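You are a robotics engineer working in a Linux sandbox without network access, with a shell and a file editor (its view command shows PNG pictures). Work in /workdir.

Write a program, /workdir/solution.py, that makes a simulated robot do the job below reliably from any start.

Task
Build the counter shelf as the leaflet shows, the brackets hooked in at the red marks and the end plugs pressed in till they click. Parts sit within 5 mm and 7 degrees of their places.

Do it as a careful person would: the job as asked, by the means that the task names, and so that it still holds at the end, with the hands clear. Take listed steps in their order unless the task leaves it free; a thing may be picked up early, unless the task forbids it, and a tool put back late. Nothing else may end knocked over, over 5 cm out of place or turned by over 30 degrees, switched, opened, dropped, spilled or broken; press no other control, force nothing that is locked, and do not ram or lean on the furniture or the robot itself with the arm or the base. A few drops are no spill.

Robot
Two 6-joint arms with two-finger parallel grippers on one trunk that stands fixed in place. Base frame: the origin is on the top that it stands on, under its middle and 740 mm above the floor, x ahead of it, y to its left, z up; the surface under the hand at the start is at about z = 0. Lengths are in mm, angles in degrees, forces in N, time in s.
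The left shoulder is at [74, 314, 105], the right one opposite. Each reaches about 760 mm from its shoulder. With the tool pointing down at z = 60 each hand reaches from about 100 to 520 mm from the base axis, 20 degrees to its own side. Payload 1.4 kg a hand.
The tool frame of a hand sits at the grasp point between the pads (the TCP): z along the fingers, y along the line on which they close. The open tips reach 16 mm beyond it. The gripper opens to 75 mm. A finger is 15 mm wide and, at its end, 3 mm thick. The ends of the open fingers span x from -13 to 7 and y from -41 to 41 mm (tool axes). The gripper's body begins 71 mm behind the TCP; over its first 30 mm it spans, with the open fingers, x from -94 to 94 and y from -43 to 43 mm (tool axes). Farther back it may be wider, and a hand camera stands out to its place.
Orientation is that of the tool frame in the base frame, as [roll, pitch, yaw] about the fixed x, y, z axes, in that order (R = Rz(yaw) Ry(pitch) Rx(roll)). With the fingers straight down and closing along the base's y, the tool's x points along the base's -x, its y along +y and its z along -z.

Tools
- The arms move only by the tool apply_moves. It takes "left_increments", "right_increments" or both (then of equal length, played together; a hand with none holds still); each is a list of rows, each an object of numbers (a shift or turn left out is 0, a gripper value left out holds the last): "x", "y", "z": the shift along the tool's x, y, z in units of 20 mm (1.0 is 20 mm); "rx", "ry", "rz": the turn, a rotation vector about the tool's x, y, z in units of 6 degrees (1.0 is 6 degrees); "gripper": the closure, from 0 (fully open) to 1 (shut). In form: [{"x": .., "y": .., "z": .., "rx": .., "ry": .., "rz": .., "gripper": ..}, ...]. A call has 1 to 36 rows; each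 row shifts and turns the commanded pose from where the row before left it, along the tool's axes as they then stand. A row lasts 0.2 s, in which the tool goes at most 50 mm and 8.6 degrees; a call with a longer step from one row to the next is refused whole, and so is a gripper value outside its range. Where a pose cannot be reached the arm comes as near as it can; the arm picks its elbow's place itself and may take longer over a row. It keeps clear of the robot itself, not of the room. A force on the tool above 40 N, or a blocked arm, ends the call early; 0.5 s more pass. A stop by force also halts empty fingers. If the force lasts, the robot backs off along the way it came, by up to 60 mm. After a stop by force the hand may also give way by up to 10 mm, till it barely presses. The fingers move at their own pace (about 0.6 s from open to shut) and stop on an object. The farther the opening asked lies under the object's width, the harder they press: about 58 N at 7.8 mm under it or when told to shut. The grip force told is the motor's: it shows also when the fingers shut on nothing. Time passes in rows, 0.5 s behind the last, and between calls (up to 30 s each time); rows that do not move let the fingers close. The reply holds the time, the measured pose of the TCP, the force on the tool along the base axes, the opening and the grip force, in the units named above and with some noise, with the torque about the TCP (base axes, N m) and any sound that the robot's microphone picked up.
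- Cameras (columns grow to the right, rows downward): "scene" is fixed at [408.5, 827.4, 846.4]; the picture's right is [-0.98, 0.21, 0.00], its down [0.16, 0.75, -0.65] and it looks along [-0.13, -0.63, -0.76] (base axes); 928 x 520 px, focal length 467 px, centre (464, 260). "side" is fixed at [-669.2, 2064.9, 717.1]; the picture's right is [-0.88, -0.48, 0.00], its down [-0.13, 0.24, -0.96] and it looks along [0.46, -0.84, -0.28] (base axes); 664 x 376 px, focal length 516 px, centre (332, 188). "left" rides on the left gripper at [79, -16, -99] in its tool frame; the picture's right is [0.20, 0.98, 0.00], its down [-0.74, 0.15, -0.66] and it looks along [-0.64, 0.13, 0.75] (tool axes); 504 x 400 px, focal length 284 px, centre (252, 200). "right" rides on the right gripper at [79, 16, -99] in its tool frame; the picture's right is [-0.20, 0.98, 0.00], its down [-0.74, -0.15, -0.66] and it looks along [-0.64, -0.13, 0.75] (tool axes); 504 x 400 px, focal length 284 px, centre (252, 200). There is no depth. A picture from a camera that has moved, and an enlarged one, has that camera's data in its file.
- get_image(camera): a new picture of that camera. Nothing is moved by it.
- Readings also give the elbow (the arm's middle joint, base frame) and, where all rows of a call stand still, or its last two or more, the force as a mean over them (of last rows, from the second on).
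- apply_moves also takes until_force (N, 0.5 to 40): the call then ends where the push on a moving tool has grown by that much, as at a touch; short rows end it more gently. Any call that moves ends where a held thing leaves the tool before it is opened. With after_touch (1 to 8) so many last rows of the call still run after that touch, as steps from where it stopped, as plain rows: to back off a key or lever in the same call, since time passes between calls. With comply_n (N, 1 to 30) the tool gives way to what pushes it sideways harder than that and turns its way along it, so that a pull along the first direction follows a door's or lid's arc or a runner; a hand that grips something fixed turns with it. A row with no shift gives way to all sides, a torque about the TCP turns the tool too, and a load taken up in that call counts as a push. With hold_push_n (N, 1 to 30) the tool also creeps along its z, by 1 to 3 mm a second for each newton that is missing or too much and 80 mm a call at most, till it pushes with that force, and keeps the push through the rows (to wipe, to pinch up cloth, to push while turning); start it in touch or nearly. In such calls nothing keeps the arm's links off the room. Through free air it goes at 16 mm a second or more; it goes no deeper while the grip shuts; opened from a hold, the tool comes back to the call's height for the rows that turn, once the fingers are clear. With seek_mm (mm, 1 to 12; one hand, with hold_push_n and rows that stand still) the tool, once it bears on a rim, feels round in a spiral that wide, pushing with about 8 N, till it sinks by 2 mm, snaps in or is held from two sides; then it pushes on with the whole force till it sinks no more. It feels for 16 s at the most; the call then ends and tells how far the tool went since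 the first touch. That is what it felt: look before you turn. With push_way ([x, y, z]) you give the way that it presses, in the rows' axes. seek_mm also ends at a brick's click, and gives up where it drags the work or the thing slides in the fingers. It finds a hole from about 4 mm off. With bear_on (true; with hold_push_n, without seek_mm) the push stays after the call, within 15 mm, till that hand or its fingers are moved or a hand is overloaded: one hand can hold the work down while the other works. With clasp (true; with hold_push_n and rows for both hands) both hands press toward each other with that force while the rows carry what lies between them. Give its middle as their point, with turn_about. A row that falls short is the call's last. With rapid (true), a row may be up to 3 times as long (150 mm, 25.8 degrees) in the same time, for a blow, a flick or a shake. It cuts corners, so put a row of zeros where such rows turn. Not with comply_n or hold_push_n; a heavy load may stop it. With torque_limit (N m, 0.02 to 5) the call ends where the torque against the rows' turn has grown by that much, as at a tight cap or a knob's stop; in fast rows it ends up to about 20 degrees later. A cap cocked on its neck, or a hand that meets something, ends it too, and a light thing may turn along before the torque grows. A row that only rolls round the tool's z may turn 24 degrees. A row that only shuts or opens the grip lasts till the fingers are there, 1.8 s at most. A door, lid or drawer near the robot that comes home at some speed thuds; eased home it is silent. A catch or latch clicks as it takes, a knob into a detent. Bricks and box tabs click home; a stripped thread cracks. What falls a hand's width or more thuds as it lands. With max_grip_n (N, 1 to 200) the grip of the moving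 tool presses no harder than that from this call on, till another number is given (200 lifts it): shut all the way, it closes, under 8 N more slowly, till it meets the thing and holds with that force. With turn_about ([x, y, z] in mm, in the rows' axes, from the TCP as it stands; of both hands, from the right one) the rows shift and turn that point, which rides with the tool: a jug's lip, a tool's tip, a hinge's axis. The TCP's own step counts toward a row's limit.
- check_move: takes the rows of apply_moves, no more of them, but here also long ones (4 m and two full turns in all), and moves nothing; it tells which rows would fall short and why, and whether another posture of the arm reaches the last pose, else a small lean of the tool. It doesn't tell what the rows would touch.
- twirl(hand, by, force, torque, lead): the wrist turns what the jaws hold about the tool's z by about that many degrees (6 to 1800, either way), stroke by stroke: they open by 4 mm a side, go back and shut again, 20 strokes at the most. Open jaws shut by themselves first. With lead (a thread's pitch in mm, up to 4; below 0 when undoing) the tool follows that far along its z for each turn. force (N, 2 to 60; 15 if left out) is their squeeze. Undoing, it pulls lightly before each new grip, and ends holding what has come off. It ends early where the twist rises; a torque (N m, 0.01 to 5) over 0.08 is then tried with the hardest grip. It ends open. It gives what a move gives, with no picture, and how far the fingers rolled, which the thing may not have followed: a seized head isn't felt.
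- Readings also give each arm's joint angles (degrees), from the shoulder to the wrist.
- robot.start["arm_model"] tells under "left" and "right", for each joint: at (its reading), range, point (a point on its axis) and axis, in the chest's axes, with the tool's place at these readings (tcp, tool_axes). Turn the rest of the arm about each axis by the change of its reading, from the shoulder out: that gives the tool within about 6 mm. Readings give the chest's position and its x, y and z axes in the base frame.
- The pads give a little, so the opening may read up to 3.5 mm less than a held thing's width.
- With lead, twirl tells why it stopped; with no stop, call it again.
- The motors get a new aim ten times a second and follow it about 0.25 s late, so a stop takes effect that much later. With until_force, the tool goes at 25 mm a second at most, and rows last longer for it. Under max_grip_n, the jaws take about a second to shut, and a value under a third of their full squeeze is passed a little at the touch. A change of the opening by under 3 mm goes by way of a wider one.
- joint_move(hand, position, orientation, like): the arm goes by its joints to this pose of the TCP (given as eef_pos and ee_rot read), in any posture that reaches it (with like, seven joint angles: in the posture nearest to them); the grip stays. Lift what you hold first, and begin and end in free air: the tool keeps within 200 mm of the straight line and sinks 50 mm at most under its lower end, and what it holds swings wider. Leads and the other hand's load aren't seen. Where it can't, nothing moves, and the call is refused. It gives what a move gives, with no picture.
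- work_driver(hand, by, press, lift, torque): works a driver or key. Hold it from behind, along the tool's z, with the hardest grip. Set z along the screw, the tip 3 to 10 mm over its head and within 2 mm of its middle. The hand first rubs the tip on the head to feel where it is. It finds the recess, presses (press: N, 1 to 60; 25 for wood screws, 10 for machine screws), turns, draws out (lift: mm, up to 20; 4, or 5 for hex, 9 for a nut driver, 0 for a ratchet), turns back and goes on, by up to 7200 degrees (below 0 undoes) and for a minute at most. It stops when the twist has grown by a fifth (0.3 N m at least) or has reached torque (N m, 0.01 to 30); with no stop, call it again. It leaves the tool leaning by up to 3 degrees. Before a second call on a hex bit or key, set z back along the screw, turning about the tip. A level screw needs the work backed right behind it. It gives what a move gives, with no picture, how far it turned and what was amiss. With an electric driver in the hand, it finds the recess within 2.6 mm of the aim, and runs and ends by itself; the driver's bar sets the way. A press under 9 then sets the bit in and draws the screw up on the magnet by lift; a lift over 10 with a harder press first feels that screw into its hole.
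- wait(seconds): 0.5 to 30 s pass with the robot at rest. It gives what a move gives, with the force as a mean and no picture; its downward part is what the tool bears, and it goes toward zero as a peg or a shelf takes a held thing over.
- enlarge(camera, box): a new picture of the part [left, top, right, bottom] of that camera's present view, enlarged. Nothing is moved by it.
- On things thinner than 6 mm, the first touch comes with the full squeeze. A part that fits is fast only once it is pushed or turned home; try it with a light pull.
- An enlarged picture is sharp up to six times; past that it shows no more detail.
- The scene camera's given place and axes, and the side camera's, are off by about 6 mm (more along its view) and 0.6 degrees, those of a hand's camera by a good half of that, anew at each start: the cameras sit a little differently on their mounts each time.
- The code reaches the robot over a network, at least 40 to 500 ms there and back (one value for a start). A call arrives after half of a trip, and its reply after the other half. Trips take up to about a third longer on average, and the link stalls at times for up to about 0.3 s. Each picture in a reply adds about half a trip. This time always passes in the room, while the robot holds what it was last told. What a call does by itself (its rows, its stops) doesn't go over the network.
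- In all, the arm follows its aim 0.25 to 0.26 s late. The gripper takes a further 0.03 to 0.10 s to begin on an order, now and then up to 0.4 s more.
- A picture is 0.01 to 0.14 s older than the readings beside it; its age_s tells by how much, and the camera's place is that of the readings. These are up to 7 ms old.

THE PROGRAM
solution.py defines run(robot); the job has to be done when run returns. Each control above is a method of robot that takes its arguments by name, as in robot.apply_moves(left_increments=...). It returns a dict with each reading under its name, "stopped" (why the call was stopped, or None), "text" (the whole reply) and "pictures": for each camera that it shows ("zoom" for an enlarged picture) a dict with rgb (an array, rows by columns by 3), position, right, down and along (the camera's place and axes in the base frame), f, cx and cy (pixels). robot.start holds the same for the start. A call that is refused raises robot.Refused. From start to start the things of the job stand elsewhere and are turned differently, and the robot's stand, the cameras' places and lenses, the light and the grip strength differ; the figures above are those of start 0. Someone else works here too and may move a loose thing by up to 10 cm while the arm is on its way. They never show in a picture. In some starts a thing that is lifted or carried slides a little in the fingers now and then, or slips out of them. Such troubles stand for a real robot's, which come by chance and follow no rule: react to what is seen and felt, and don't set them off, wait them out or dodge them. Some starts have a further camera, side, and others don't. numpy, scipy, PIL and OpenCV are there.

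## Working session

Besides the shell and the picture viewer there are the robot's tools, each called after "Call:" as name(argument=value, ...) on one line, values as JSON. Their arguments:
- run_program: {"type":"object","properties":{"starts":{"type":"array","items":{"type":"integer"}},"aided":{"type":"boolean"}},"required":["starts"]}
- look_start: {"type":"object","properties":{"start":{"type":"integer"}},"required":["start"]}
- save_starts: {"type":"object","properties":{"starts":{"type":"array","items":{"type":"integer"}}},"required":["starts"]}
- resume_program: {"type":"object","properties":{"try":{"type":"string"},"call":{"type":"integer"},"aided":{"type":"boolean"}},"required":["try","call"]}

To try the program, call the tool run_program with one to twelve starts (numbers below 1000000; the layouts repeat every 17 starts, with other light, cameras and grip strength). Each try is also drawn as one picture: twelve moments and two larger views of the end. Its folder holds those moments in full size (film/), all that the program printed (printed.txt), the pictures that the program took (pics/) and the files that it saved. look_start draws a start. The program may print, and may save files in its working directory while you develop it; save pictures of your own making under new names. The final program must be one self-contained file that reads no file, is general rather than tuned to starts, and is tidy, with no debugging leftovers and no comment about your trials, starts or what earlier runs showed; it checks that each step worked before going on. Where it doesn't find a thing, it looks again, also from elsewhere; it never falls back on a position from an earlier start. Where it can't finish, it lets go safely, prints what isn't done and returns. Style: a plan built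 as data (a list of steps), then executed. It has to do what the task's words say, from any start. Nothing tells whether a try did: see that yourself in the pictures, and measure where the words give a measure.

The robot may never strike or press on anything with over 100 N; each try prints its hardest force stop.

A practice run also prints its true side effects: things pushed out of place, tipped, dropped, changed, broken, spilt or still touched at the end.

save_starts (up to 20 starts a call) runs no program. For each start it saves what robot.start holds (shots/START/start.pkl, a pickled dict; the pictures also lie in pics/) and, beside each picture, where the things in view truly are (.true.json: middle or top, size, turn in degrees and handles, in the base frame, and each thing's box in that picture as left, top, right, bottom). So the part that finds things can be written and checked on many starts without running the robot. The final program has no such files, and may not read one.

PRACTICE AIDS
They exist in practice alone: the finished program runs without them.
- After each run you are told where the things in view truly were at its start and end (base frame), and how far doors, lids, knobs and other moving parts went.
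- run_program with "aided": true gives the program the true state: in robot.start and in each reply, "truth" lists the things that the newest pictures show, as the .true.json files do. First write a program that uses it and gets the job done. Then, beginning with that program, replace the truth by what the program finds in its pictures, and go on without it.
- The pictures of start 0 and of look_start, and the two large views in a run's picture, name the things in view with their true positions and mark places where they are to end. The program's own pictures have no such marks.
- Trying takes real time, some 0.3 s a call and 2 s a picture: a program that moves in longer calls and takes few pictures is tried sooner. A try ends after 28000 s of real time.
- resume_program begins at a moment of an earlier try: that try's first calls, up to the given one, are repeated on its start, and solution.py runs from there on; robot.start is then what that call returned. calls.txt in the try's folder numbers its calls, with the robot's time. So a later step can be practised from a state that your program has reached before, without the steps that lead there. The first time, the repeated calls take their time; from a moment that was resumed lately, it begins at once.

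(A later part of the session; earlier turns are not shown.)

```bash
cd /workdir && wc -l src/*.py dev/*.py solution.py && cat solution.py
```

```text
   108 src/a_math.py
   109 src/b_shapes.py
   115 src/c_parts.py
   415 src/d_vision.py
   184 src/e_arm.py
   282 src/f_motion.py
   212 src/g_world.py
   231 src/h_grasps.py
   274 src/i_skills.py
   157 src/j_plinth.py
    63 src/k_plan.py
    15 dev/asm1.py
     3 dev/build.py
    23 dev/cal.py
     8 dev/ed.py
    14 dev/face.py
    35 dev/fake.py
    14 dev/fric.py
    90 dev/h.py
    96 dev/kin.py
     4 dev/lagc.py
    46 dev/lib.py
    13 dev/mont.py
    19 dev/off.py
    46 dev/parts0.py
    89 dev/pfit.py
    30 dev/pfit2.py
    20 dev/rect.py
    40 dev/reg.py
    22 dev/t1.py
     8 dev/t10.py
    10 dev/t11.py
    13 dev/t12.py
    10 dev/t13.py
     7 dev/t14.py
    18 dev/t15.py
    34 dev/t2.py
    10 dev/t3.py
     4 dev/t4.py
     7 dev/t5.py
    17 dev/t6.py
    13 dev/t7.py
     4 dev/t8.py
    12 dev/t9.py
     9 dev/tr.py
    12 dev/world0.py
    17 dev/zero.py
    35 solution.py
  3017 total
exec(open('/workdir/dev/h.py').read())
def grab(W,eye,view,tag):
    SURV.append(dict(tag=tag,eye=eye.camera.name,rgb=view.rgb.astype(np.uint8),f=view.f,c=view.centre+.5,C=view.camera.pose,q=[(a.q,a.gap,a.base.pose) for a in W.arms]))
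SURV=[]
def main(robot):
    W=World(robot)
    W.room=Body('room',Shape([(box((-100,900),1200,(0,105)),GREY,0),(box((420,900),1200,(0,105)),GREY,0),(box((450,900),(-260,400),(0,270)),GREY,0),(box((570,900),1200,(0,900)),GREY,0)][1:]+[(box((190,900),1200,(0,105)),GREY,0),rod_piece((0,0,80),(-130,0,500),30)]))
    for a in W.arms:
        T=a.hand.pose.copy();T[2,3]=165;W.play({a:a.paced([a.q,a.posture(T)])})
        note('fingers',W.find_fingers(a),a.camera.local[:3,3])
        grab(W,a,W.view(a),'first')
        a.go(a.rest);a.realign()
    grab(W,W,W.view(W),'first')
    for a in W.arms:
        pts=grid(range(180,561,40),a.side*np.arange(0,601,40),20)
        worth=np.ones(len(pts))
        for k in range(2):
            q,s=W.lookout(a,pts,worth);worth=worth*(1-s)**2+1e-3;a.go(q);note('lookout',q,s.mean(),worth.mean());grab(W,a,W.view(a),'over')
        a.go(a.rest)
    add_truth(W,robot)
    for a in W.arms: W.look(W)
    for a in W.arms:
        tray=[b for b in W.things if b.name==a.name+' tray'][0]
        for dx in(-120,100):
            spot=tray.middle*(1,1,0)+(dx,0,20);v=W.view(W,spot,420);W.digest(W,v);grab(W,W,v,'zoom')
        pts=grid(range(-330,250,35),range(-220,221,35),0)+tray.middle*(1,1,0)+(0,0,22);worth=np.ones(len(pts))
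        for k in range(3):
            q,s=W.lookout(a,pts,worth);worth=worth*(1-s)**2+1e-3;a.go(q);note('lookout',q,s.mean(),worth.mean());v=W.view(a);W.digest(a,v);grab(W,a,v,'part')
        a.go(a.rest)
    pickle.dump((SURV,[(b.name,b.pose) for b in W.things]),open('survey.pkl','wb'));SURV.clear()
    built={'plinth':[b for b in W.things if b.name=='plinth'][0]}
    save('p',W,built)
    try: set_plinth(W,built['plinth'])
    except Failed: note(traceback.format_exc());recover(W)
    steps(W,built,robot,PLAN)
```

```bash
cd /workdir && cat src/a_math.py src/b_shapes.py src/c_parts.py
```

```text
import collections
import contextlib
import copy
import functools
import itertools
import re

import cv2
import numpy as np
from scipy.sparse import coo_matrix
from scipy.sparse.csgraph import dijkstra
from scipy.spatial import ConvexHull
from scipy.spatial.transform import Rotation


# ---------------------------------------------------------------------------
# Poses (4 x 4 matrices; mm and degrees)
# ---------------------------------------------------------------------------

def rot(vector):
    """The rotation matrix of a rotation vector."""
    return cv2.Rodrigues(np.radians(np.asarray(vector, float)))[0]


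def rotvec(matrix):
    return np.degrees(Rotation.from_matrix(matrix[..., :3, :3]).as_rotvec())


def pose(position=(0, 0, 0), rotation=None):
    T = np.eye(4)
    T[:3, 3] = position
    if rotation is not None:
        T[:3, :3] = rotation
    return T


def shift(x=0.0, y=0.0, z=0.0):
    return pose((x, y, z))


def turn(x=0.0, y=0.0, z=0.0):
    """Turns about the fixed x, y and z axes, in that order."""
    return pose(rotation=rot((0, 0, z)) @ rot((0, y, 0)) @ rot((x, 0, 0)))


def inv(T):
    return pose(-T[:3, :3].T @ T[:3, 3], T[:3, :3].T)


def apply(T, points):
    return np.asarray(points, float) @ T[:3, :3].T + T[:3, 3]


def norm(v):
    return np.linalg.norm(v, axis=-1)


def unit(v):
    v = np.asarray(v, float)
    return v / (norm(v)[..., None] + 1e-12)


def frame(position, z, y):
    """The pose (or poses) with this z axis, and the y axis as near to y as can be."""
    z = unit(z)
    x = unit(np.cross(y, z))
    T = np.tile(np.eye(4), (*x.shape[:-1], 1, 1))
    T[..., :3, 0], T[..., :3, 1], T[..., :3, 2], T[..., :3, 3] = x, np.cross(z, x), z, position
    return T


def nudged(T, twist, pivot):
    """T turned by twist[3:] about the pivot and shifted by twist[:3]."""
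    R = rot(twist[3:])
    return pose(pivot + twist[:3] - R @ pivot, R) @ T


def difference(A, B, point=(0, 0, 0)):
    """The shift of a point of A, and the turn, that bring A to B."""
    return np.r_[apply(B, point) - apply(A, point), rotvec(B[:3, :3] @ A[:3, :3].T)]


def blend(A, B, share):
    return nudged(A, share * difference(A, B), A[:3, 3])


def screws(T):
    """For shifts along and turns about a frame's axes: the shift at the base's origin, and the turn (6 x 6)."""
    S = np.zeros((6, 6))
    S[:3, :3] = S[3:, 3:] = T[:3, :3]
    S[:3, 3:] = np.radians(np.cross(T[:3, 3], T[:3, :3].T)).T
    return S


def sway(points):
    """How points move with a screw (points x 3 x 6)."""
    turned = np.radians(np.cross(np.eye(3), points[:, None])).transpose(0, 2, 1)
    return np.concatenate([np.broadcast_to(np.eye(3), turned.shape), turned], 2)


def heading(T, axis=0):
    return np.degrees(np.arctan2(T[1, axis], T[0, axis]))


def wrap(angle):
    return (angle + 180) % 360 - 180


# ---------------------------------------------------------------------------
# Shapes: unions of convex pieces, with their edges and colours
# ---------------------------------------------------------------------------

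GREY, WOOD, RED, GREEN = range(4)
PLANES = 10
SPACING = 1.5


def box(x, y, z):
    """A box from its three ranges; a single number is a half width."""
    return np.array(list(itertools.product(*[(-r, r) if np.isscalar(r) else r for r in (x, y, z)])), float)


def layers(*levels):
    """The convex piece through rectangles (x, y, height)."""
    return np.vstack([box(x, y, (z, z))[::2] for x, y, z in levels])


def prism(x, outline):
    """The convex piece with this outline in y and z, over a range of x."""
    return np.array([(a, y, z) for a in x for y, z in outline], float)


def ring(x, y, z, radius, corners=8):
    a = (np.arange(corners) + 0.5) * 2 * np.pi / corners
    return np.column_stack([x + radius * np.cos(a), y + radius * np.sin(a), np.full(corners, z)])


def patch(x, y, z):
    """The outline of a rectangle; one of its three ranges is (v, v)."""
    corners = np.unique(box(x, y, z), axis=0)
    return corners[[0, 1, 3, 2]]


def bounding_planes(hull):
    """The faces of a convex piece, and further planes that touch it along its sharpest edges."""
    faces = hull.equations
    a, b = np.repeat(faces, 3, 0), faces[hull.neighbors.ravel()]
    blunt = (a + b) / norm((a + b)[:, :3])[:, None]
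    planes = np.vstack([faces, blunt[np.argsort((a * b)[:, :3].sum(1))]])
    first = np.sort(np.unique(planes.round(4) + 0.0, axis=0, return_index=True)[1])
    return planes[first[:PLANES]]


class Shape:
    """pieces: (corners, colour, bevel); marks: (outline, normal, colour inside or None)."""

    def __init__(self, pieces, marks=(), creased=True):
        self.creased = creased
        self.corners = np.vstack([p[0] for p in pieces])
        self.centre = (self.corners.min(0) + self.corners.max(0)) / 2
        self.radius = norm(self.corners - self.centre).max()
        hulls = [ConvexHull(p[0]) for p in pieces]
        self.planes = np.array([bounding_planes(hull) for hull in hulls])
        self.balls = np.array([[*p[0].mean(0), norm(p[0] - p[0].mean(0)).max()] for p in pieces])
        self._sample_edges(pieces, hulls, marks)
        self._sample_faces(pieces, hulls, marks)

    def depth(self, points):
        """How far the points lie outside; never more than the true distance."""
        return (points @ self.planes[:, :, :3].transpose(0, 2, 1) + self.planes[:, None, :, 3]).max(2).min(0)

    def _sample_edges(self, pieces, hulls, marks):
        edges = []
        for (corners, _, bevel), hull in zip(pieces, hulls):
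            for face, others in enumerate(hull.neighbors):
                for corner, other in enumerate(others):
                    n1, n2 = hull.equations[[face, other], :3]
                    if face < other and n1 @ n2 < 0.999:
                        a, b = corners[np.delete(hull.simplices[face], corner)]
                        edges.append((a, b, n1, n2, bevel, False))
        for outline, normal, _ in marks:
            edges += [(a, b, unit(normal), unit(normal), 0, True) for a, b in zip(outline, np.roll(outline, 1, 0))]
        rows = []
        for number, (a, b, n1, n2, bevel, marked) in enumerate(edges):
            length = norm(b - a)
            count = max(1, int((length - 2 * bevel) / SPACING))
            at = (bevel + (np.arange(count) + 0.5) / count * (length - 2 * bevel)) / length
            same = [*unit(b - a), *n1, *n2, bevel, marked, number, length]
            rows.append(np.column_stack([a + at[:, None] * (b - a), np.tile(same, (count, 1))]))
        rows = np.vstack(rows)
        point, way, n1 = rows[:, :3], rows[:, 3:6], rows[:, 6:9]
        inside = sum(self.depth(point + 0.12 * (np.cos(a) * n1 + np.sin(a) * np.cross(way, n1))) < 0
                     for a in (np.arange(24) + 0.5) * np.pi / 12)
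        rows = rows[(rows[:, 13] > 0) | ((inside != 12) & (inside < 23))]
        self.point, self.way, self.n1, self.n2 = (rows[:, k:k + 3] for k in (0, 3, 6, 9))
        self.bevel, self.edge, self.length = rows[:, 12], rows[:, 14].astype(int), rows[:, 15]

    def _sample_faces(self, pieces, hulls, marks):
        random = np.random.default_rng(0)
        rows = []
        for (corners, colour, _), hull in zip(pieces, hulls):
            a, b, c = corners[hull.simplices].transpose(1, 0, 2)
            area = norm(np.cross(b - a, c - a))
            count = int(np.clip(hull.area / 12, 20, 500))
            face = random.choice(len(area), count, p=area / area.sum())
            mix = random.dirichlet((1.5, 1.5, 1.5), count)
            point = np.einsum("ij,ijk->ik", mix, corners[hull.simplices[face]])
            rows.append(np.column_stack([point, hull.equations[face, :3], np.full(count, colour)]))
        rows = np.vstack(rows)
        rows = rows[self.depth(rows[:, :3] + 0.3 * rows[:, 3:6]) > 0]
        for outline, _, colour in marks:
            if colour is not None:
                rows[((rows[:, :3] > outline.min(0) - 0.3) & (rows[:, :3] < outline.max(0) + 0.3)).all(1), 6] = colour
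        rows = rows[random.permutation(len(rows))]
        self.skin, self.skin_normal, self.skin_colour = rows[:, :3], rows[:, 3:6], rows[:, 6].astype(int)


# ---------------------------------------------------------------------------
# The kit. In the finished shelf x runs along it, y to its back and z up
# ---------------------------------------------------------------------------

SOCKET_X, SOCKET_Y, PLINTH_TOP = 120.0, 55.0, 17.5
PEG_X, HOLE_Y, BOARD = 85.0, -38.0, 9.2


def plinth_shape():
    pieces, marks = [(box(170, 85, (0, PLINTH_TOP)), WOOD, 1)], []
    for x in (-SOCKET_X, SOCKET_X):
        socket = layers((18.5, 15.35, PLINTH_TOP), (18.5, 15.35, 66.1), (17.4, 14.25, 68.6))
        pieces.append((socket + (x, SOCKET_Y, 0), GREY, 0))
        marks.append((patch(14.4, 11.4, (68.6, 68.6)) + (x, SOCKET_Y, 0), (0, 0, 1), None))
    return Shape(pieces, marks)


def upright_shape():
    """Its origin is the middle of its foot."""
    marks = [(patch(10.6, 7.6, (280, 280)), (0, 0, 1), None)]
    for s in (-1, 1):
        marks += [(patch((3.3 * s, 7.7 * s), (-10, -10), (z, z + 18)), (0, -1, 0), None) for z in range(62, 223, 32)]
        for z in (62, 190):
            marks += [(patch((8.1 * s, 13.1 * s), (-10, -10), (z, z + 50)), (0, -1, 0), RED),
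                      (patch((13.1 * s, 13.1 * s), (-10, 4), (z, z + 50)), (s, 0, 0), RED)]
    return Shape([(layers((11.5, 8.5, 0), (13.1, 10, 3), (13.1, 10, 280)), GREY, 0)], marks)


def bracket_shape():
    """Its origin is the top of its heel."""
    pieces = [(prism((-6.8, 6.8), [(0, 0), (0, -48), (-12, -48), (-106, -14), (-106, 0)]), GREY, 0),
              (box(6.8, (-106, -100), (0, 6)), GREY, 0)]
    hook = [(3.7, -2), (8, -2), (9.5, -3.5), (9.5, -12.4), (8, -13.9), (5.2, -13.9), (3.7, -12.4)]
    for z, x in itertools.product((0, -32), ((4.2, 6.8), (-6.8, -4.2))):
        pieces += [(box(x, (0, 3.7), (z - 8, z - 2)), GREY, 0), (prism(x, hook) + (0, 0, z), GREY, 0)]
    return Shape(pieces)


def board_shape():
    """Its origin is the middle of its underside."""
    pieces, marks = [(box(160, 48, (0, BOARD)), WOOD, 0.5)], []
    for s in (-1, 1):
        pieces.append((layers((4, (-28, 30), 0), (2, (-26, 28), -6)) + (106 * s, 0, 0), WOOD, 0))
        marks += [(ring(PEG_X * s, HOLE_Y, z, 4.2), (0, 0, z - 5), None) for z in (0, BOARD)]
    return Shape(pieces, marks)


def rail_shape():
    """Its origin is the middle of its underside."""
    pieces = [(box(120, 6, (0, 20)), GREEN, 1)]
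    for x in (-PEG_X, PEG_X):
        pieces += [(np.vstack([ring(x, 0, 0, 3.2, 6), ring(x, 0, -4.5, 3.2, 6)]), GREEN, 0),
                   (np.vstack([ring(x, 0, -4.5, 3.2, 6), ring(x, 0, -8, 1.5, 6)]), GREEN, 0)]
    return Shape(pieces)


def plug_shape():
    """Its origin is the middle of its head's underside."""
    return Shape([(box(12.9, 9.9, (0, 14)), GREY, 1.5), (layers((9.5, 6.5, 0), (9.5, 6.5, -8), (8.3, 5.3, -10)), GREY, 0)])


def tray_shape(side):
    """Its y runs away from the robot; side is 1 for the left tray and -1 for the right one."""
    boxes = [box(110, 170, (0, 8))]
    for s in (-1, 1):
        boxes += [box((107 * s, 110 * s), 170, (8, 15)), box(107, (167 * s, 170 * s), (8, 15)),
                  box((25 + 3.6 * s, 25 + 7.4 * s), (-80, 120), (8, 18)), box((-95, -61), (95 * s, 105 * s), (8, 18)),
                  box((78 + 5.5 * s, 78 + 9.3 * s), 60, (8, 30))]
        boxes += [box((-25 + 7.2 * s, -25 + 11 * s), (y - 53, y - 23), (8, 28)) for y in (0, 155)]
    boxes += [box((-34, -16), (y - 136, y - 124), (8, 41)) for y in (0, 155)]
    return Shape([(corners * (-side, 1, 1), GREY, 0.7) for corners in boxes])


def leaflet_shape():
    return Shape([(prism((-210, 210), [(-96.5, 0), (96.5, 0), (39, 265), (37, 265)]), GREY, 0)])


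SHAPES = {"plinth": plinth_shape(), "upright": upright_shape(), "bracket": bracket_shape(), "board": board_shape(),
          "rail": rail_shape(), "plug": plug_shape(), "left tray": tray_shape(1), "right tray": tray_shape(-1),
          "leaflet": leaflet_shape()}


FIXTURES = ("plinth", "left tray", "right tray", "leaflet")


def grid(*ranges):
    return np.array(list(itertools.product(*map(np.atleast_1d, ranges))), float)


# weight: N; grips: (axis to close along, width, points for the pads); flats: (axis to close along, width, middle) for
# pinching it where it lies flat; turns: about z, those that leave it the same; keys: the points that must line up, to
# within slack; way: its offsets from its place, from free air on, each with the push (N) at its end and how near to it
# the keys must come
Part = collections.namedtuple("Part", "weight grips flats turns keys slack way", defaults=[(), (0,), None, None, None])
PARTS = {
    "plinth": Part(7, [(axis, width, grid((-SOCKET_X, SOCKET_X), SOCKET_Y, 52)) for axis, width in ((0, 37), (1, 30.7))]),
    "upright": Part(2.2, [(0, 26.2, grid(0, 0, range(80, 221, 20))), (1, 20, grid(0, 0, range(80, 221, 35)))], (), (0,),
                    grid((-13, 13), 0, (0, 30)), (1.5, 1.5, 7),
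                    [((0, 0, 62), 0, 0), ((0, 0, 38), (0, 0, -0.5), 8), ((0, 0, 0), (0, 0, -4), 3.5)]),
    "bracket": Part(0.7, [(0, 13.6, grid(0, range(-96, -5, 10), (-6, -13))), (2, 48, grid((-7, 0, 7), (-7, -4), -24))],
                    [(2, 55 + 0.362 * y, (0, y, -27.5 - 0.181 * y)) for y in (-35, -52, -69, -86)], (0,),
                    grid(0, 9, (-8, -40)), (0.7, 3, 1.8),
                    [((0, -15, 9), 0, 0), ((0, 0, 9), (0, 1, 0), 4), ((0, 0, 0), (0, 0.5, -4), 3)]),
    "board": Part(1.8, [(2, BOARD, np.vstack([grid(range(-75, 76, 25), (-34, -24, 24, 34), 4.6), grid((-145, 145), (-34, -15, 10), 4.6)]))], (), (0,),
                  grid((-120, 120), (-48, 48), 0), (2.5, 3, 5),
                  [((0, -7, 17), 0, 0), ((0, 0, 15), (0, 0.7, 0), 7), ((0, 0, 0), (0, 0.3, -2.5), 3.5)]),
    "rail": Part(0.5, [(1, 12, grid(range(-60, 61, 20), 0, (12, 15))), (2, 20, grid(range(-50, 51, 25), (-7, 0, 7), 10))],
                 [(2, 20, (x, 0, 10)) for x in (-55, 0, 55)], (0, 180),
                 grid((-PEG_X, PEG_X), 0, -8), (1.3, 1.3, 3.5),
                 [((0, 0, 14), 0, 0), ((0, 0, 0), (0, 0, -3), 2.5)]),
    "plug": Part(0.1, [(0, 25.8, grid(0, (-3, 0, 3), (9, 12, 15))), (1, 19.8, grid((-4, 0, 4), 0, (9, 12, 15))),
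                       (0, 19, grid(0, 0, -13)), (1, 13, grid(0, 0, -13))], (), (0, 180),
                 grid((-8, 8), 0, -10), (1.1, 1.1, 3),
                 [((0, 0, 15), 0, 0), ((0, 0, 2), (0, 0, -2), 4)]),
}
```

```bash
cd /workdir && cat src/d_vision.py
```

```text
# ---------------------------------------------------------------------------
# Seeing: the edges of the shapes are fitted to the edges in the pictures
# ---------------------------------------------------------------------------

BINS = 12
RANDOM = np.random.default_rng(1)


class Body:
    """A frame, with or without a shape, placed in its parent's frame."""

    def __init__(self, name, shape=None, local=None, parent=None):
        self.name, self.shape, self.parent = name, shape, parent
        self.local = np.eye(4) if local is None else local.copy()
        self.centre = shape.centre if shape else np.zeros(3)

    @property
    def pose(self):
        return self.local if self.parent is None else self.parent.pose @ self.local

    @pose.setter
    def pose(self, T):
        self.local = T.copy() if self.parent is None else inv(self.parent.pose) @ T

    @property
    def middle(self):
        return apply(self.pose, self.centre)

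    @property
    def setting(self):
        return self.local

    def displace(self, setting, twist):
        self.local = setting @ nudged(np.eye(4), twist, self.centre)

    def screws(self):
        return screws(self.pose @ shift(*self.centre))

    def chain(self):
        return [self] + (self.parent.chain() if self.parent else [])


def camera_pose(picture):
    return frame(picture["position"], picture["along"], picture["down"])


def solids(bodies):
    """The planes of all pieces of these bodies, in the base frame."""
    return np.vstack([np.zeros((0, PLANES, 4))] + [body.shape.planes @ inv(body.pose) for body in bodies])


def screens(bodies):
    """The same, with a bounding ball for each piece."""
    balls = [np.column_stack([apply(b.pose, b.shape.balls[:, :3]), b.shape.balls[:, 3]]) for b in bodies]
    return solids(bodies), np.vstack([np.zeros((0, 4))] + balls)


def hidden(eye, points, blockers, slack=0.6):
    """Which of the points some screen hides from the eye."""
    planes, balls = blockers
    rays = points - eye
    length = norm(rays)
    along = (balls[:, :3] - eye) @ unit(rays).T
    near = (norm(balls[:, :3] - eye)[:, None] ** 2 - along ** 2 < balls[:, 3:] ** 2) & (along - balls[:, 3:] < length)
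    piece, ray = np.nonzero(near)
    start = (planes[:, :, :3] @ eye + planes[:, :, 3] + 0.05)[piece]
    slope = np.einsum("ijk,ik->ij", planes[piece, :, :3], rays[ray]) + 1e-9
    enters = np.where(slope < 0, -start / slope, -np.inf).max(1, initial=-np.inf)
    leaves = np.where(slope > 0, -start / slope, np.inf).min(1, initial=np.inf)
    result = np.zeros(len(points), bool)
    result[ray[(enters < leaves) & (enters > 0) & (enters < 1 - slack / length[ray])]] = True
    return result


class Lens:
    """How a camera, which is a body, maps the room to a picture."""

    def __init__(self, picture, camera):
        self.camera, self.f = camera, float(picture["f"])
        self.centre = np.array([picture["cx"], picture["cy"]], float) - 0.5
        self.size = np.array(np.shape(picture["rgb"])[1::-1])

    def project(self, points):
        """The pixels and depths of points of the base frame."""
        p = apply(inv(self.camera.pose), points)
        depth = np.maximum(p[..., 2], 1.0)
        return self.centre + self.f * p[..., :2] / depth[..., None], depth

    def shows(self, pixels, border=3):
        return ((pixels > border) & (pixels < self.size - 1 - border)).all(-1)

    def sight(self, points, blockers):
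        """How well the points show, from 0 to 1: best from near and from above."""
        eye, (pixels, depth) = self.camera.pose[:3, 3], self.project(points)
        shown = self.shows(pixels, 12) & ~hidden(eye, points, blockers)
        return shown * np.minimum(1, self.f / depth / 0.8) * unit(eye - points)[:, 2]

    def flow(self, points):
        """How the pixels of points move with a screw (points x 2 x 6)."""
        C = self.camera.pose
        p = apply(inv(C), points)
        depth = np.maximum(p[:, 2], 1)[:, None, None]
        J = C[:3, :3].T @ sway(points)
        return self.f / depth * (J[:, :2] - p[:, :2, None] / depth * J[:, 2:])


class View(Lens):
    """One picture with its edges and colours."""

    def __init__(self, picture, camera, white=(1, 1, 1)):
        super().__init__(picture, camera)
        self.rgb = np.asarray(picture["rgb"], np.float32)
        mix = np.array([[0.33, 0.34, 0.33], [0.5, -0.5, 0], [0.25, 0.25, -0.5]], np.float32)
        smooth = cv2.GaussianBlur(self.rgb @ mix.T, (0, 0), 0.9)
        self.gx = cv2.Sobel(smooth, cv2.CV_32F, 1, 0, scale=0.125)
        self.gy = cv2.Sobel(smooth, cv2.CV_32F, 0, 1, scale=0.125)
        self.noise = max(0.25, float(np.percentile(np.sqrt((self.gx ** 2 + self.gy ** 2).sum(2))[::3, ::3], 40)))
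        self.colour = self._colours(cv2.GaussianBlur(self.rgb, (0, 0), 1.2) / np.float32(white))

    @staticmethod
    def _colours(rgb):
        """For each of the four colours, how well each pixel agrees with it (0 to 1)."""
        r, g, b = np.log(rgb + 8).transpose(2, 0, 1)
        red = np.clip((r - g - 0.4) / 0.2, 0, 1) * np.clip((0.45 - (g - b)) / 0.2, 0, 1)
        green = np.clip((g - r - 0.06) / 0.15, 0, 1) * np.clip((g - b - 0.15) / 0.2, 0, 1)
        rest = (1 - red) * (1 - green)
        wood = rest * np.clip((r - b - 0.15) / 0.2, 0, 1)
        grey = rest * np.clip((0.55 - abs(r - b)) / 0.2, 0, 1)
        return np.array([grey, wood, red, green], np.float32)

    def distance(self):
        """For each edge direction, each pixel's distance from an edge of that direction."""
        gx, gy = (cv2.GaussianBlur(g, (0, 0), 0.8) for g in (self.gx, self.gy))
        xx, yy, xy = (gx * gx).sum(2), (gy * gy).sum(2), (gx * gy).sum(2)
        angle = 0.5 * np.arctan2(2 * xy, xx - yy)
        size = np.minimum(np.sqrt(xx + yy) * (100 / self.noise), 30000)
        edges = cv2.Canny((size * np.cos(angle)).astype(np.int16), (size * np.sin(angle)).astype(np.int16),
                          220, 400, L2gradient=True) > 0
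        _, labels, stats, _ = cv2.connectedComponentsWithStats(edges.astype(np.uint8))
        edges &= stats[labels, cv2.CC_STAT_AREA] > 6
        rows, columns = np.nonzero(edges)
        turned = angle[rows, columns] * BINS / np.pi
        maps = np.empty((BINS, *edges.shape), np.float32)
        for k in range(BINS):
            blank = np.ones(edges.shape, np.uint8)
            own = abs((turned - k + BINS / 2) % BINS - BINS / 2) < 1
            blank[rows[own], columns[own]] = 0
            maps[k] = cv2.distanceTransform(blank, cv2.DIST_L2, 3)
        return np.minimum(maps, 1000)

    def lookup(self, maps, layer, pixels):
        """The maps' values at the pixels, and which of these lie in the picture."""
        width, height = self.size
        u, v = (pixels[..., 0] + 0.5).astype(np.int32), (pixels[..., 1] + 0.5).astype(np.int32)
        within = (u >= 0) & (u < width) & (v >= 0) & (v < height)
        return maps.ravel().take((layer * height + v) * width + u, mode="clip"), within

    def agreement(self, edges, layer, weight, faces, colour, tint, reach):
        """For many placings: how near edge points lie to edges of their direction, and face points to their colour."""
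        distance, within = self.lookup(self.distance, layer, edges)
        score = np.where(within, 1 / (1 + (distance / np.float32(0.6 * reach + 1)) ** 2), np.float32(0.4)) @ weight
        if len(colour):
            value, within = self.lookup(self.colour, colour, faces)
            score += 0.5 * np.where(within, value, np.float32(0.6)) @ tint / tint.sum()
        return score

    def edges_across(self, pixels, normals, reach):
        """The offsets and strengths of the edges that cross short lines along the normals."""
        steps = np.arange(-reach, reach + 1, dtype=np.float32)
        along = normals[:, ::-1] * (1, -1)
        gx = gy = 0
        for side in (-1.5, 0, 1.5):
            at = ((pixels + side * along)[:, None] + steps[:, None] * normals[:, None]).astype(np.float32)
            gx = gx + cv2.remap(self.gx, at, None, cv2.INTER_LINEAR) / 3
            gy = gy + cv2.remap(self.gy, at, None, cv2.INTER_LINEAR) / 3
        across = norm(gx * normals[:, None, :1] + gy * normals[:, None, 1:]) / self.noise
        askew = norm(gx * along[:, None, :1] + gy * along[:, None, 1:]) / self.noise
        before, at, after = across[:, :-2], across[:, 1:-1], across[:, 2:]
        peak = (at > before) & (at >= after) & (at > 2) & (askew[:, 1:-1] < 0.8 + 0.35 * at)
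        halo = cv2.dilate(across.astype(np.float32), np.ones((1, 9), np.uint8))[:, 1:-1]
        strength = np.where(peak, np.clip((at - 1.5) / 4, 0, 1) * (at / (halo + 1e-6)) ** 1.5, 0)
        offset = steps[1:-1] + 0.5 * (before - after) / np.minimum(before - 2 * at + after, -1e-6)
        best = np.argsort(-strength, 1)[:, :4]
        return np.take_along_axis(offset, best, 1).clip(-reach, reach), np.take_along_axis(strength, best, 1)


class Outline:
    """The edge points and face points of a body that a view should show."""

    def __init__(self, view, body, blockers, most=260, border=3):
        self.view, self.body = view, body
        shape, T, eye = body.shape, body.pose, view.camera.pose[:3, 3]
        own_eye = apply(inv(T), eye)
        sight = unit(own_eye - shape.point)
        front1, front2 = (sight * shape.n1).sum(1), (sight * shape.n2).sum(1)
        middle = unit(shape.n1 + shape.n2)
        rim = unit(np.cross(shape.way, sight))
        rim *= np.sign((rim * middle).sum(1))[:, None]
        crease = (front1 > 0) & (front2 > 0)
        point = shape.point + shape.bevel[:, None] * (np.where(crease[:, None], middle, rim) - shape.n1 - shape.n2)
        pixels, depth = view.project(apply(T, point))
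        seen = view.shows(pixels, border) & (depth > 15) & (np.maximum(front1, front2) > 0.05)
        seen &= (abs((sight * shape.way).sum(1)) < 0.97) & (shape.length * view.f / depth > 5)
        seen &= ~crease | (np.minimum(front1, front2) > 0.05)
        index = np.nonzero(seen & (~crease | shape.creased))[0]
        index = index[~hidden(eye, apply(T, shape.point[index]), blockers)]
        stride = max(1.0, len(index) / most)
        index = index[np.arange(0, len(index) - 0.5, stride).astype(int)]
        self.index, self.point, self.way, self.crease = index, point[index], shape.way[index], crease[index]
        self.blur = np.hypot(0.15, shape.bevel[index] * np.where(self.crease, 0.5, 0.1))
        scale = view.f / depth[index]
        self.weight = np.minimum(1, SPACING * stride / np.maximum(np.clip(shape.length[index], 6, 25), 8 / scale))
        self.weight *= np.where(self.crease & (shape.bevel[index] > 0), 0.5, 1)
        skin = apply(T, shape.skin)
        index = np.nonzero(((unit(own_eye - shape.skin) * shape.skin_normal).sum(1) > 0.25)
                           & view.shows(view.project(skin)[0], border))[0][:400]
        index = index[~hidden(eye, skin[index], blockers)][:most // 3]
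        self.skin, self.colour = shape.skin[index], shape.skin_colour[index]
        self.found = self.strength = None
        self.near = float(np.clip(np.median(scale) / 2.5, 1, 2.5)) if len(scale) else 1.0

    def lines(self):
        """The edge points in the base frame, their pixels, normals there, and spreads in pixels."""
        T = self.body.pose
        points = apply(T, self.point)
        pixels, depth = self.view.project(points)
        along = unit(self.view.project(apply(T, self.point + 0.1 * self.way))[0] - pixels)
        return points, pixels, along[:, ::-1] * (1, -1), np.hypot(0.45, self.blur * self.view.f / depth)

    def collect(self, reach):
        _, pixels, normals, _ = self.lines()
        offset, self.strength = self.view.edges_across(pixels, normals, int(reach * self.near))
        self.found = pixels[:, None] + offset[..., None] * normals[:, None]

    def match(self, slack):
        """Each point's offset to its likeliest edges, and how sure that is."""
        points, pixels, normals, spread = self.lines()
        offsets = ((self.found - pixels[:, None]) * normals[:, None]).sum(2)
        spread = np.hypot(spread, slack * self.near)
        odds = self.strength * np.exp(-0.5 * (offsets / (1.5 * spread[:, None])) ** 2)
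        total = odds.sum(1)
        return points, normals, (odds * offsets).sum(1) / (total + 1e-9), total / (total + 0.12), spread

    def evidence(self, slack=None):
        """The information on the body's screw against the camera, and the pull of the edges (None: as expected)."""
        if slack is None:
            (points, _, normals, spread), offset, sure = self.lines(), 0 * self.weight, np.where(self.crease, 0.4, 0.8)
        else:
            points, normals, offset, sure, spread = self.match(slack)
        A = np.einsum("ij,ijk->ik", normals, self.view.flow(points))
        weighted = A.T * (sure * self.weight / spread ** 2)
        return weighted @ A, weighted @ offset

    def colour_share(self):
        if not len(self.skin):
            return 1.0
        pixels = self.view.project(apply(self.body.pose, self.skin))[0]
        value, within = self.view.lookup(self.view.colour, self.colour, pixels)
        return float(value[within].mean()) if within.any() else 1.0


def support(outlines):
    """The share of the outlines that lies on edges, lessened where the colours are wrong."""
    outlines = [o for o in outlines if len(o.point)]
    if not outlines:
        return 0.0
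    weights = [o.weight * np.where(o.crease, 0.6, 1) for o in outlines]
    return float(sum((w @ o.match(0)[3]) / 0.89 * min(1, 0.3 + o.colour_share()) for w, o in zip(weights, outlines))
                 / sum(w.sum() for w in weights))


class Belief:
    """The joint uncertainty of all bodies. Each has six freedoms, in mm and degrees."""

    def __init__(self):
        self.bodies, self.cov = [], np.zeros((0, 0))

    def own(self, body):
        k = 6 * self.bodies.index(body)
        return slice(k, k + 6)

    def loosen(self, body, spread, axes=None, keep=1.0):
        """Adds doubt along a frame's axes (else the body's), after keeping a share of the old doubt."""
        if body not in self.bodies:
            self.bodies.append(body)
            self.cov = np.pad(self.cov, (0, 6))
        own = self.own(body)
        root = np.eye(6) if axes is None else np.linalg.solve(body.screws(), screws(axes))
        root = root * np.repeat(spread, 6 // len(spread))
        self.cov[own] *= keep
        self.cov[:, own] *= keep
        self.cov[own, own] += root @ root.T

    def forget(self, body):
        if body in self.bodies:
            self.cov = np.delete(np.delete(self.cov, self.own(body), 0), self.own(body), 1)
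            self.bodies.remove(body)

    def screws(self, body, base):
        """How a body moves against a base body, or the room, with all the freedoms."""
        S = np.zeros((6, len(self.cov)))
        own, other = set(body.chain()), set(base.chain() if base else [])
        for link in (own ^ other).intersection(self.bodies):
            S[:, self.own(link)] = link.screws() * (1 if link in own else -1)
        return S

    def attach(self, body, parent):
        A = np.eye(len(self.cov))
        A[self.own(body)] = np.linalg.solve(body.screws(), self.screws(body, parent))
        self.cov = A @ self.cov @ A.T
        T, body.parent = body.pose, parent
        body.pose = T

    def doubt(self, body, base=None, points=None):
        """The largest spread (mm) of a body's corners, or of some points, against a base body."""
        J = sway(apply(body.pose, body.shape.corners[::3] if points is None else points)) @ self.screws(body, base)
        return float(np.sqrt(((J @ self.cov) * J).sum((1, 2)).max()))

    def spreads(self, body, base, points):
        """The largest spread of a body's points against a base body, along each of the body's axes."""
        J = body.pose[:3, :3].T @ sway(apply(body.pose, points)) @ self.screws(body, base)
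        return np.sqrt(((J @ self.cov) * J).sum(2).max(0))

    def snapshot(self):
        return [b.setting for b in self.bodies], self.cov.copy()

    def restore(self, snapshot, state=None):
        settings, self.cov = snapshot[0], snapshot[1].copy()
        state = np.zeros(len(self.cov)) if state is None else state
        for body, setting, twist in zip(self.bodies, settings, state.reshape(-1, 6)):
            body.displace(setting, twist)

    def solve(self, start, state, outlines, slacks):
        """Moves the bodies till the outlines lie on their edges. Gives the state and how unlikely it was."""
        prior = start[1]
        for slack in slacks:
            info, pull = np.zeros_like(prior), np.zeros(len(prior))
            for outline in outlines:
                S = self.screws(outline.body, outline.view.camera)
                H, g = outline.evidence(slack)
                info, pull = info + S.T @ H @ S, pull + S.T @ g
            gain = np.linalg.inv(np.eye(len(prior)) + info @ prior)
            stress = gain @ (pull + info @ state)
            state, cov = prior @ stress, prior @ gain
            self.restore((start[0], (cov + cov.T) / 2), state)
        return state, float(stress @ state)

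    def guesses(self, outlines, count, tries):
        """The best few distinct states from a search, coarse to fine, through what is still in doubt."""
        view = outlines[0].view
        root = np.linalg.cholesky(self.cov + 1e-6 * np.eye(len(self.cov)))
        lines = [o.lines() for o in outlines]
        skins = [apply(o.body.pose, o.skin) for o in outlines]
        pixels = np.vstack([line[1] for line in lines] + [view.project(s)[0] for s in skins])
        S = [self.screws(o.body, view.camera) @ root for o in outlines]
        J = np.vstack([view.flow(p) @ s for p, s in zip([line[0] for line in lines] + skins, S * 2)])
        normals = np.vstack([line[2] for line in lines])
        layer = np.round(np.arctan2(normals[:, 1], normals[:, 0]) * BINS / np.pi).astype(int) % BINS
        weight = np.concatenate([o.weight * np.where(o.crease, 0.6, 1) for o in outlines])
        colour = np.concatenate([o.colour for o in outlines])
        n = len(layer)
        _, size, axes = np.linalg.svd(J.reshape(-1, len(root)) / np.sqrt(len(J)), full_matrices=False)
        size, axes = size[:7][size[:7] > 0.7], axes[:7][size[:7] > 0.7]
        if not len(size) or size[0] < 1.5:
            return [np.zeros(len(root))]
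        moves = (J @ axes.T).reshape(-1, len(size)).T.astype(np.float32)
        weight = (weight / weight.sum()).astype(np.float32)
        tint = np.where(colour >= RED, 3, 1).astype(np.float32)
        reach = 2.0
        while np.prod(np.maximum(1, 3.5 * size / reach)) > tries:
            reach *= 1.15
        tries = int(min(tries, 300 + 30 * np.prod(np.maximum(1, size))))
        trial = np.vstack([np.zeros(len(size)), 1.25 * RANDOM.standard_normal((tries, len(size)))])
        while True:
            score = -0.004 * (trial ** 2).sum(1)
            for k in range(0, len(trial), 1000):
                at = (trial[k:k + 1000].astype(np.float32) @ moves).reshape(-1, len(pixels), 2) + pixels.astype(np.float32)
                score[k:k + 1000] += view.agreement(at[:, :n], layer, weight, at[:, n:], colour, tint, reach)
            order = np.argsort(-score)[:600]
            last = reach <= 2
            kept = trial[order[:1]]
            for candidate in trial[order]:
                if len(kept) < (count if last else 24) and norm((kept - candidate) * size).min() > (6 if last else 0.8 * reach):
                    kept = np.vstack([kept, candidate])
            if last:
                return [root @ axes.T @ k for k in kept]
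            noise = RANDOM.standard_normal((len(kept), tries // 64, len(size))) * np.minimum(0.5 * reach / size, 0.6)
            trial = np.vstack([kept, (kept[:, None] + noise).reshape(-1, len(size))])
            reach *= 0.68

    def fit(self, view, bodies, scene, least=0.4, evidence=1.5, tries=4000, count=3):
        """Fits the bodies to a view. Gives the outlines of those that it bears out; the others play no part."""
        def outlines(some, most, border=3):
            blockers = screens(scene)
            return [o for o in (Outline(view, b, blockers, most, border) for b in some) if len(o.point) > 3]

        start, best = self.snapshot(), (-np.inf,)
        rough = outlines(bodies, max(40, 180 // max(1, len(bodies))), -25)
        for state in self.guesses(rough, count, tries) if rough else []:
            self.restore(start, state)
            for reach, slacks in ((9, (3, 3, 2)), (5, (1.5, 1, 0.5, 0))):
                fine = outlines([o.body for o in rough], 260)
                for outline in fine:
                    outline.collect(reach)
                state, strain = self.solve(start, state, fine, slacks)
            if sum(o.weight.sum() for o in fine) > evidence:
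                best = max(best, (support(fine) - 0.003 * strain, state, fine), key=lambda b: b[0])
        if best[0] < 0.6 * least:
            self.restore(start)
            return []
        self.restore(start, best[1])
        good = [o for o in best[2] if support([o]) > least]
        self.solve(start, best[1], good, (0,))
        return good
```

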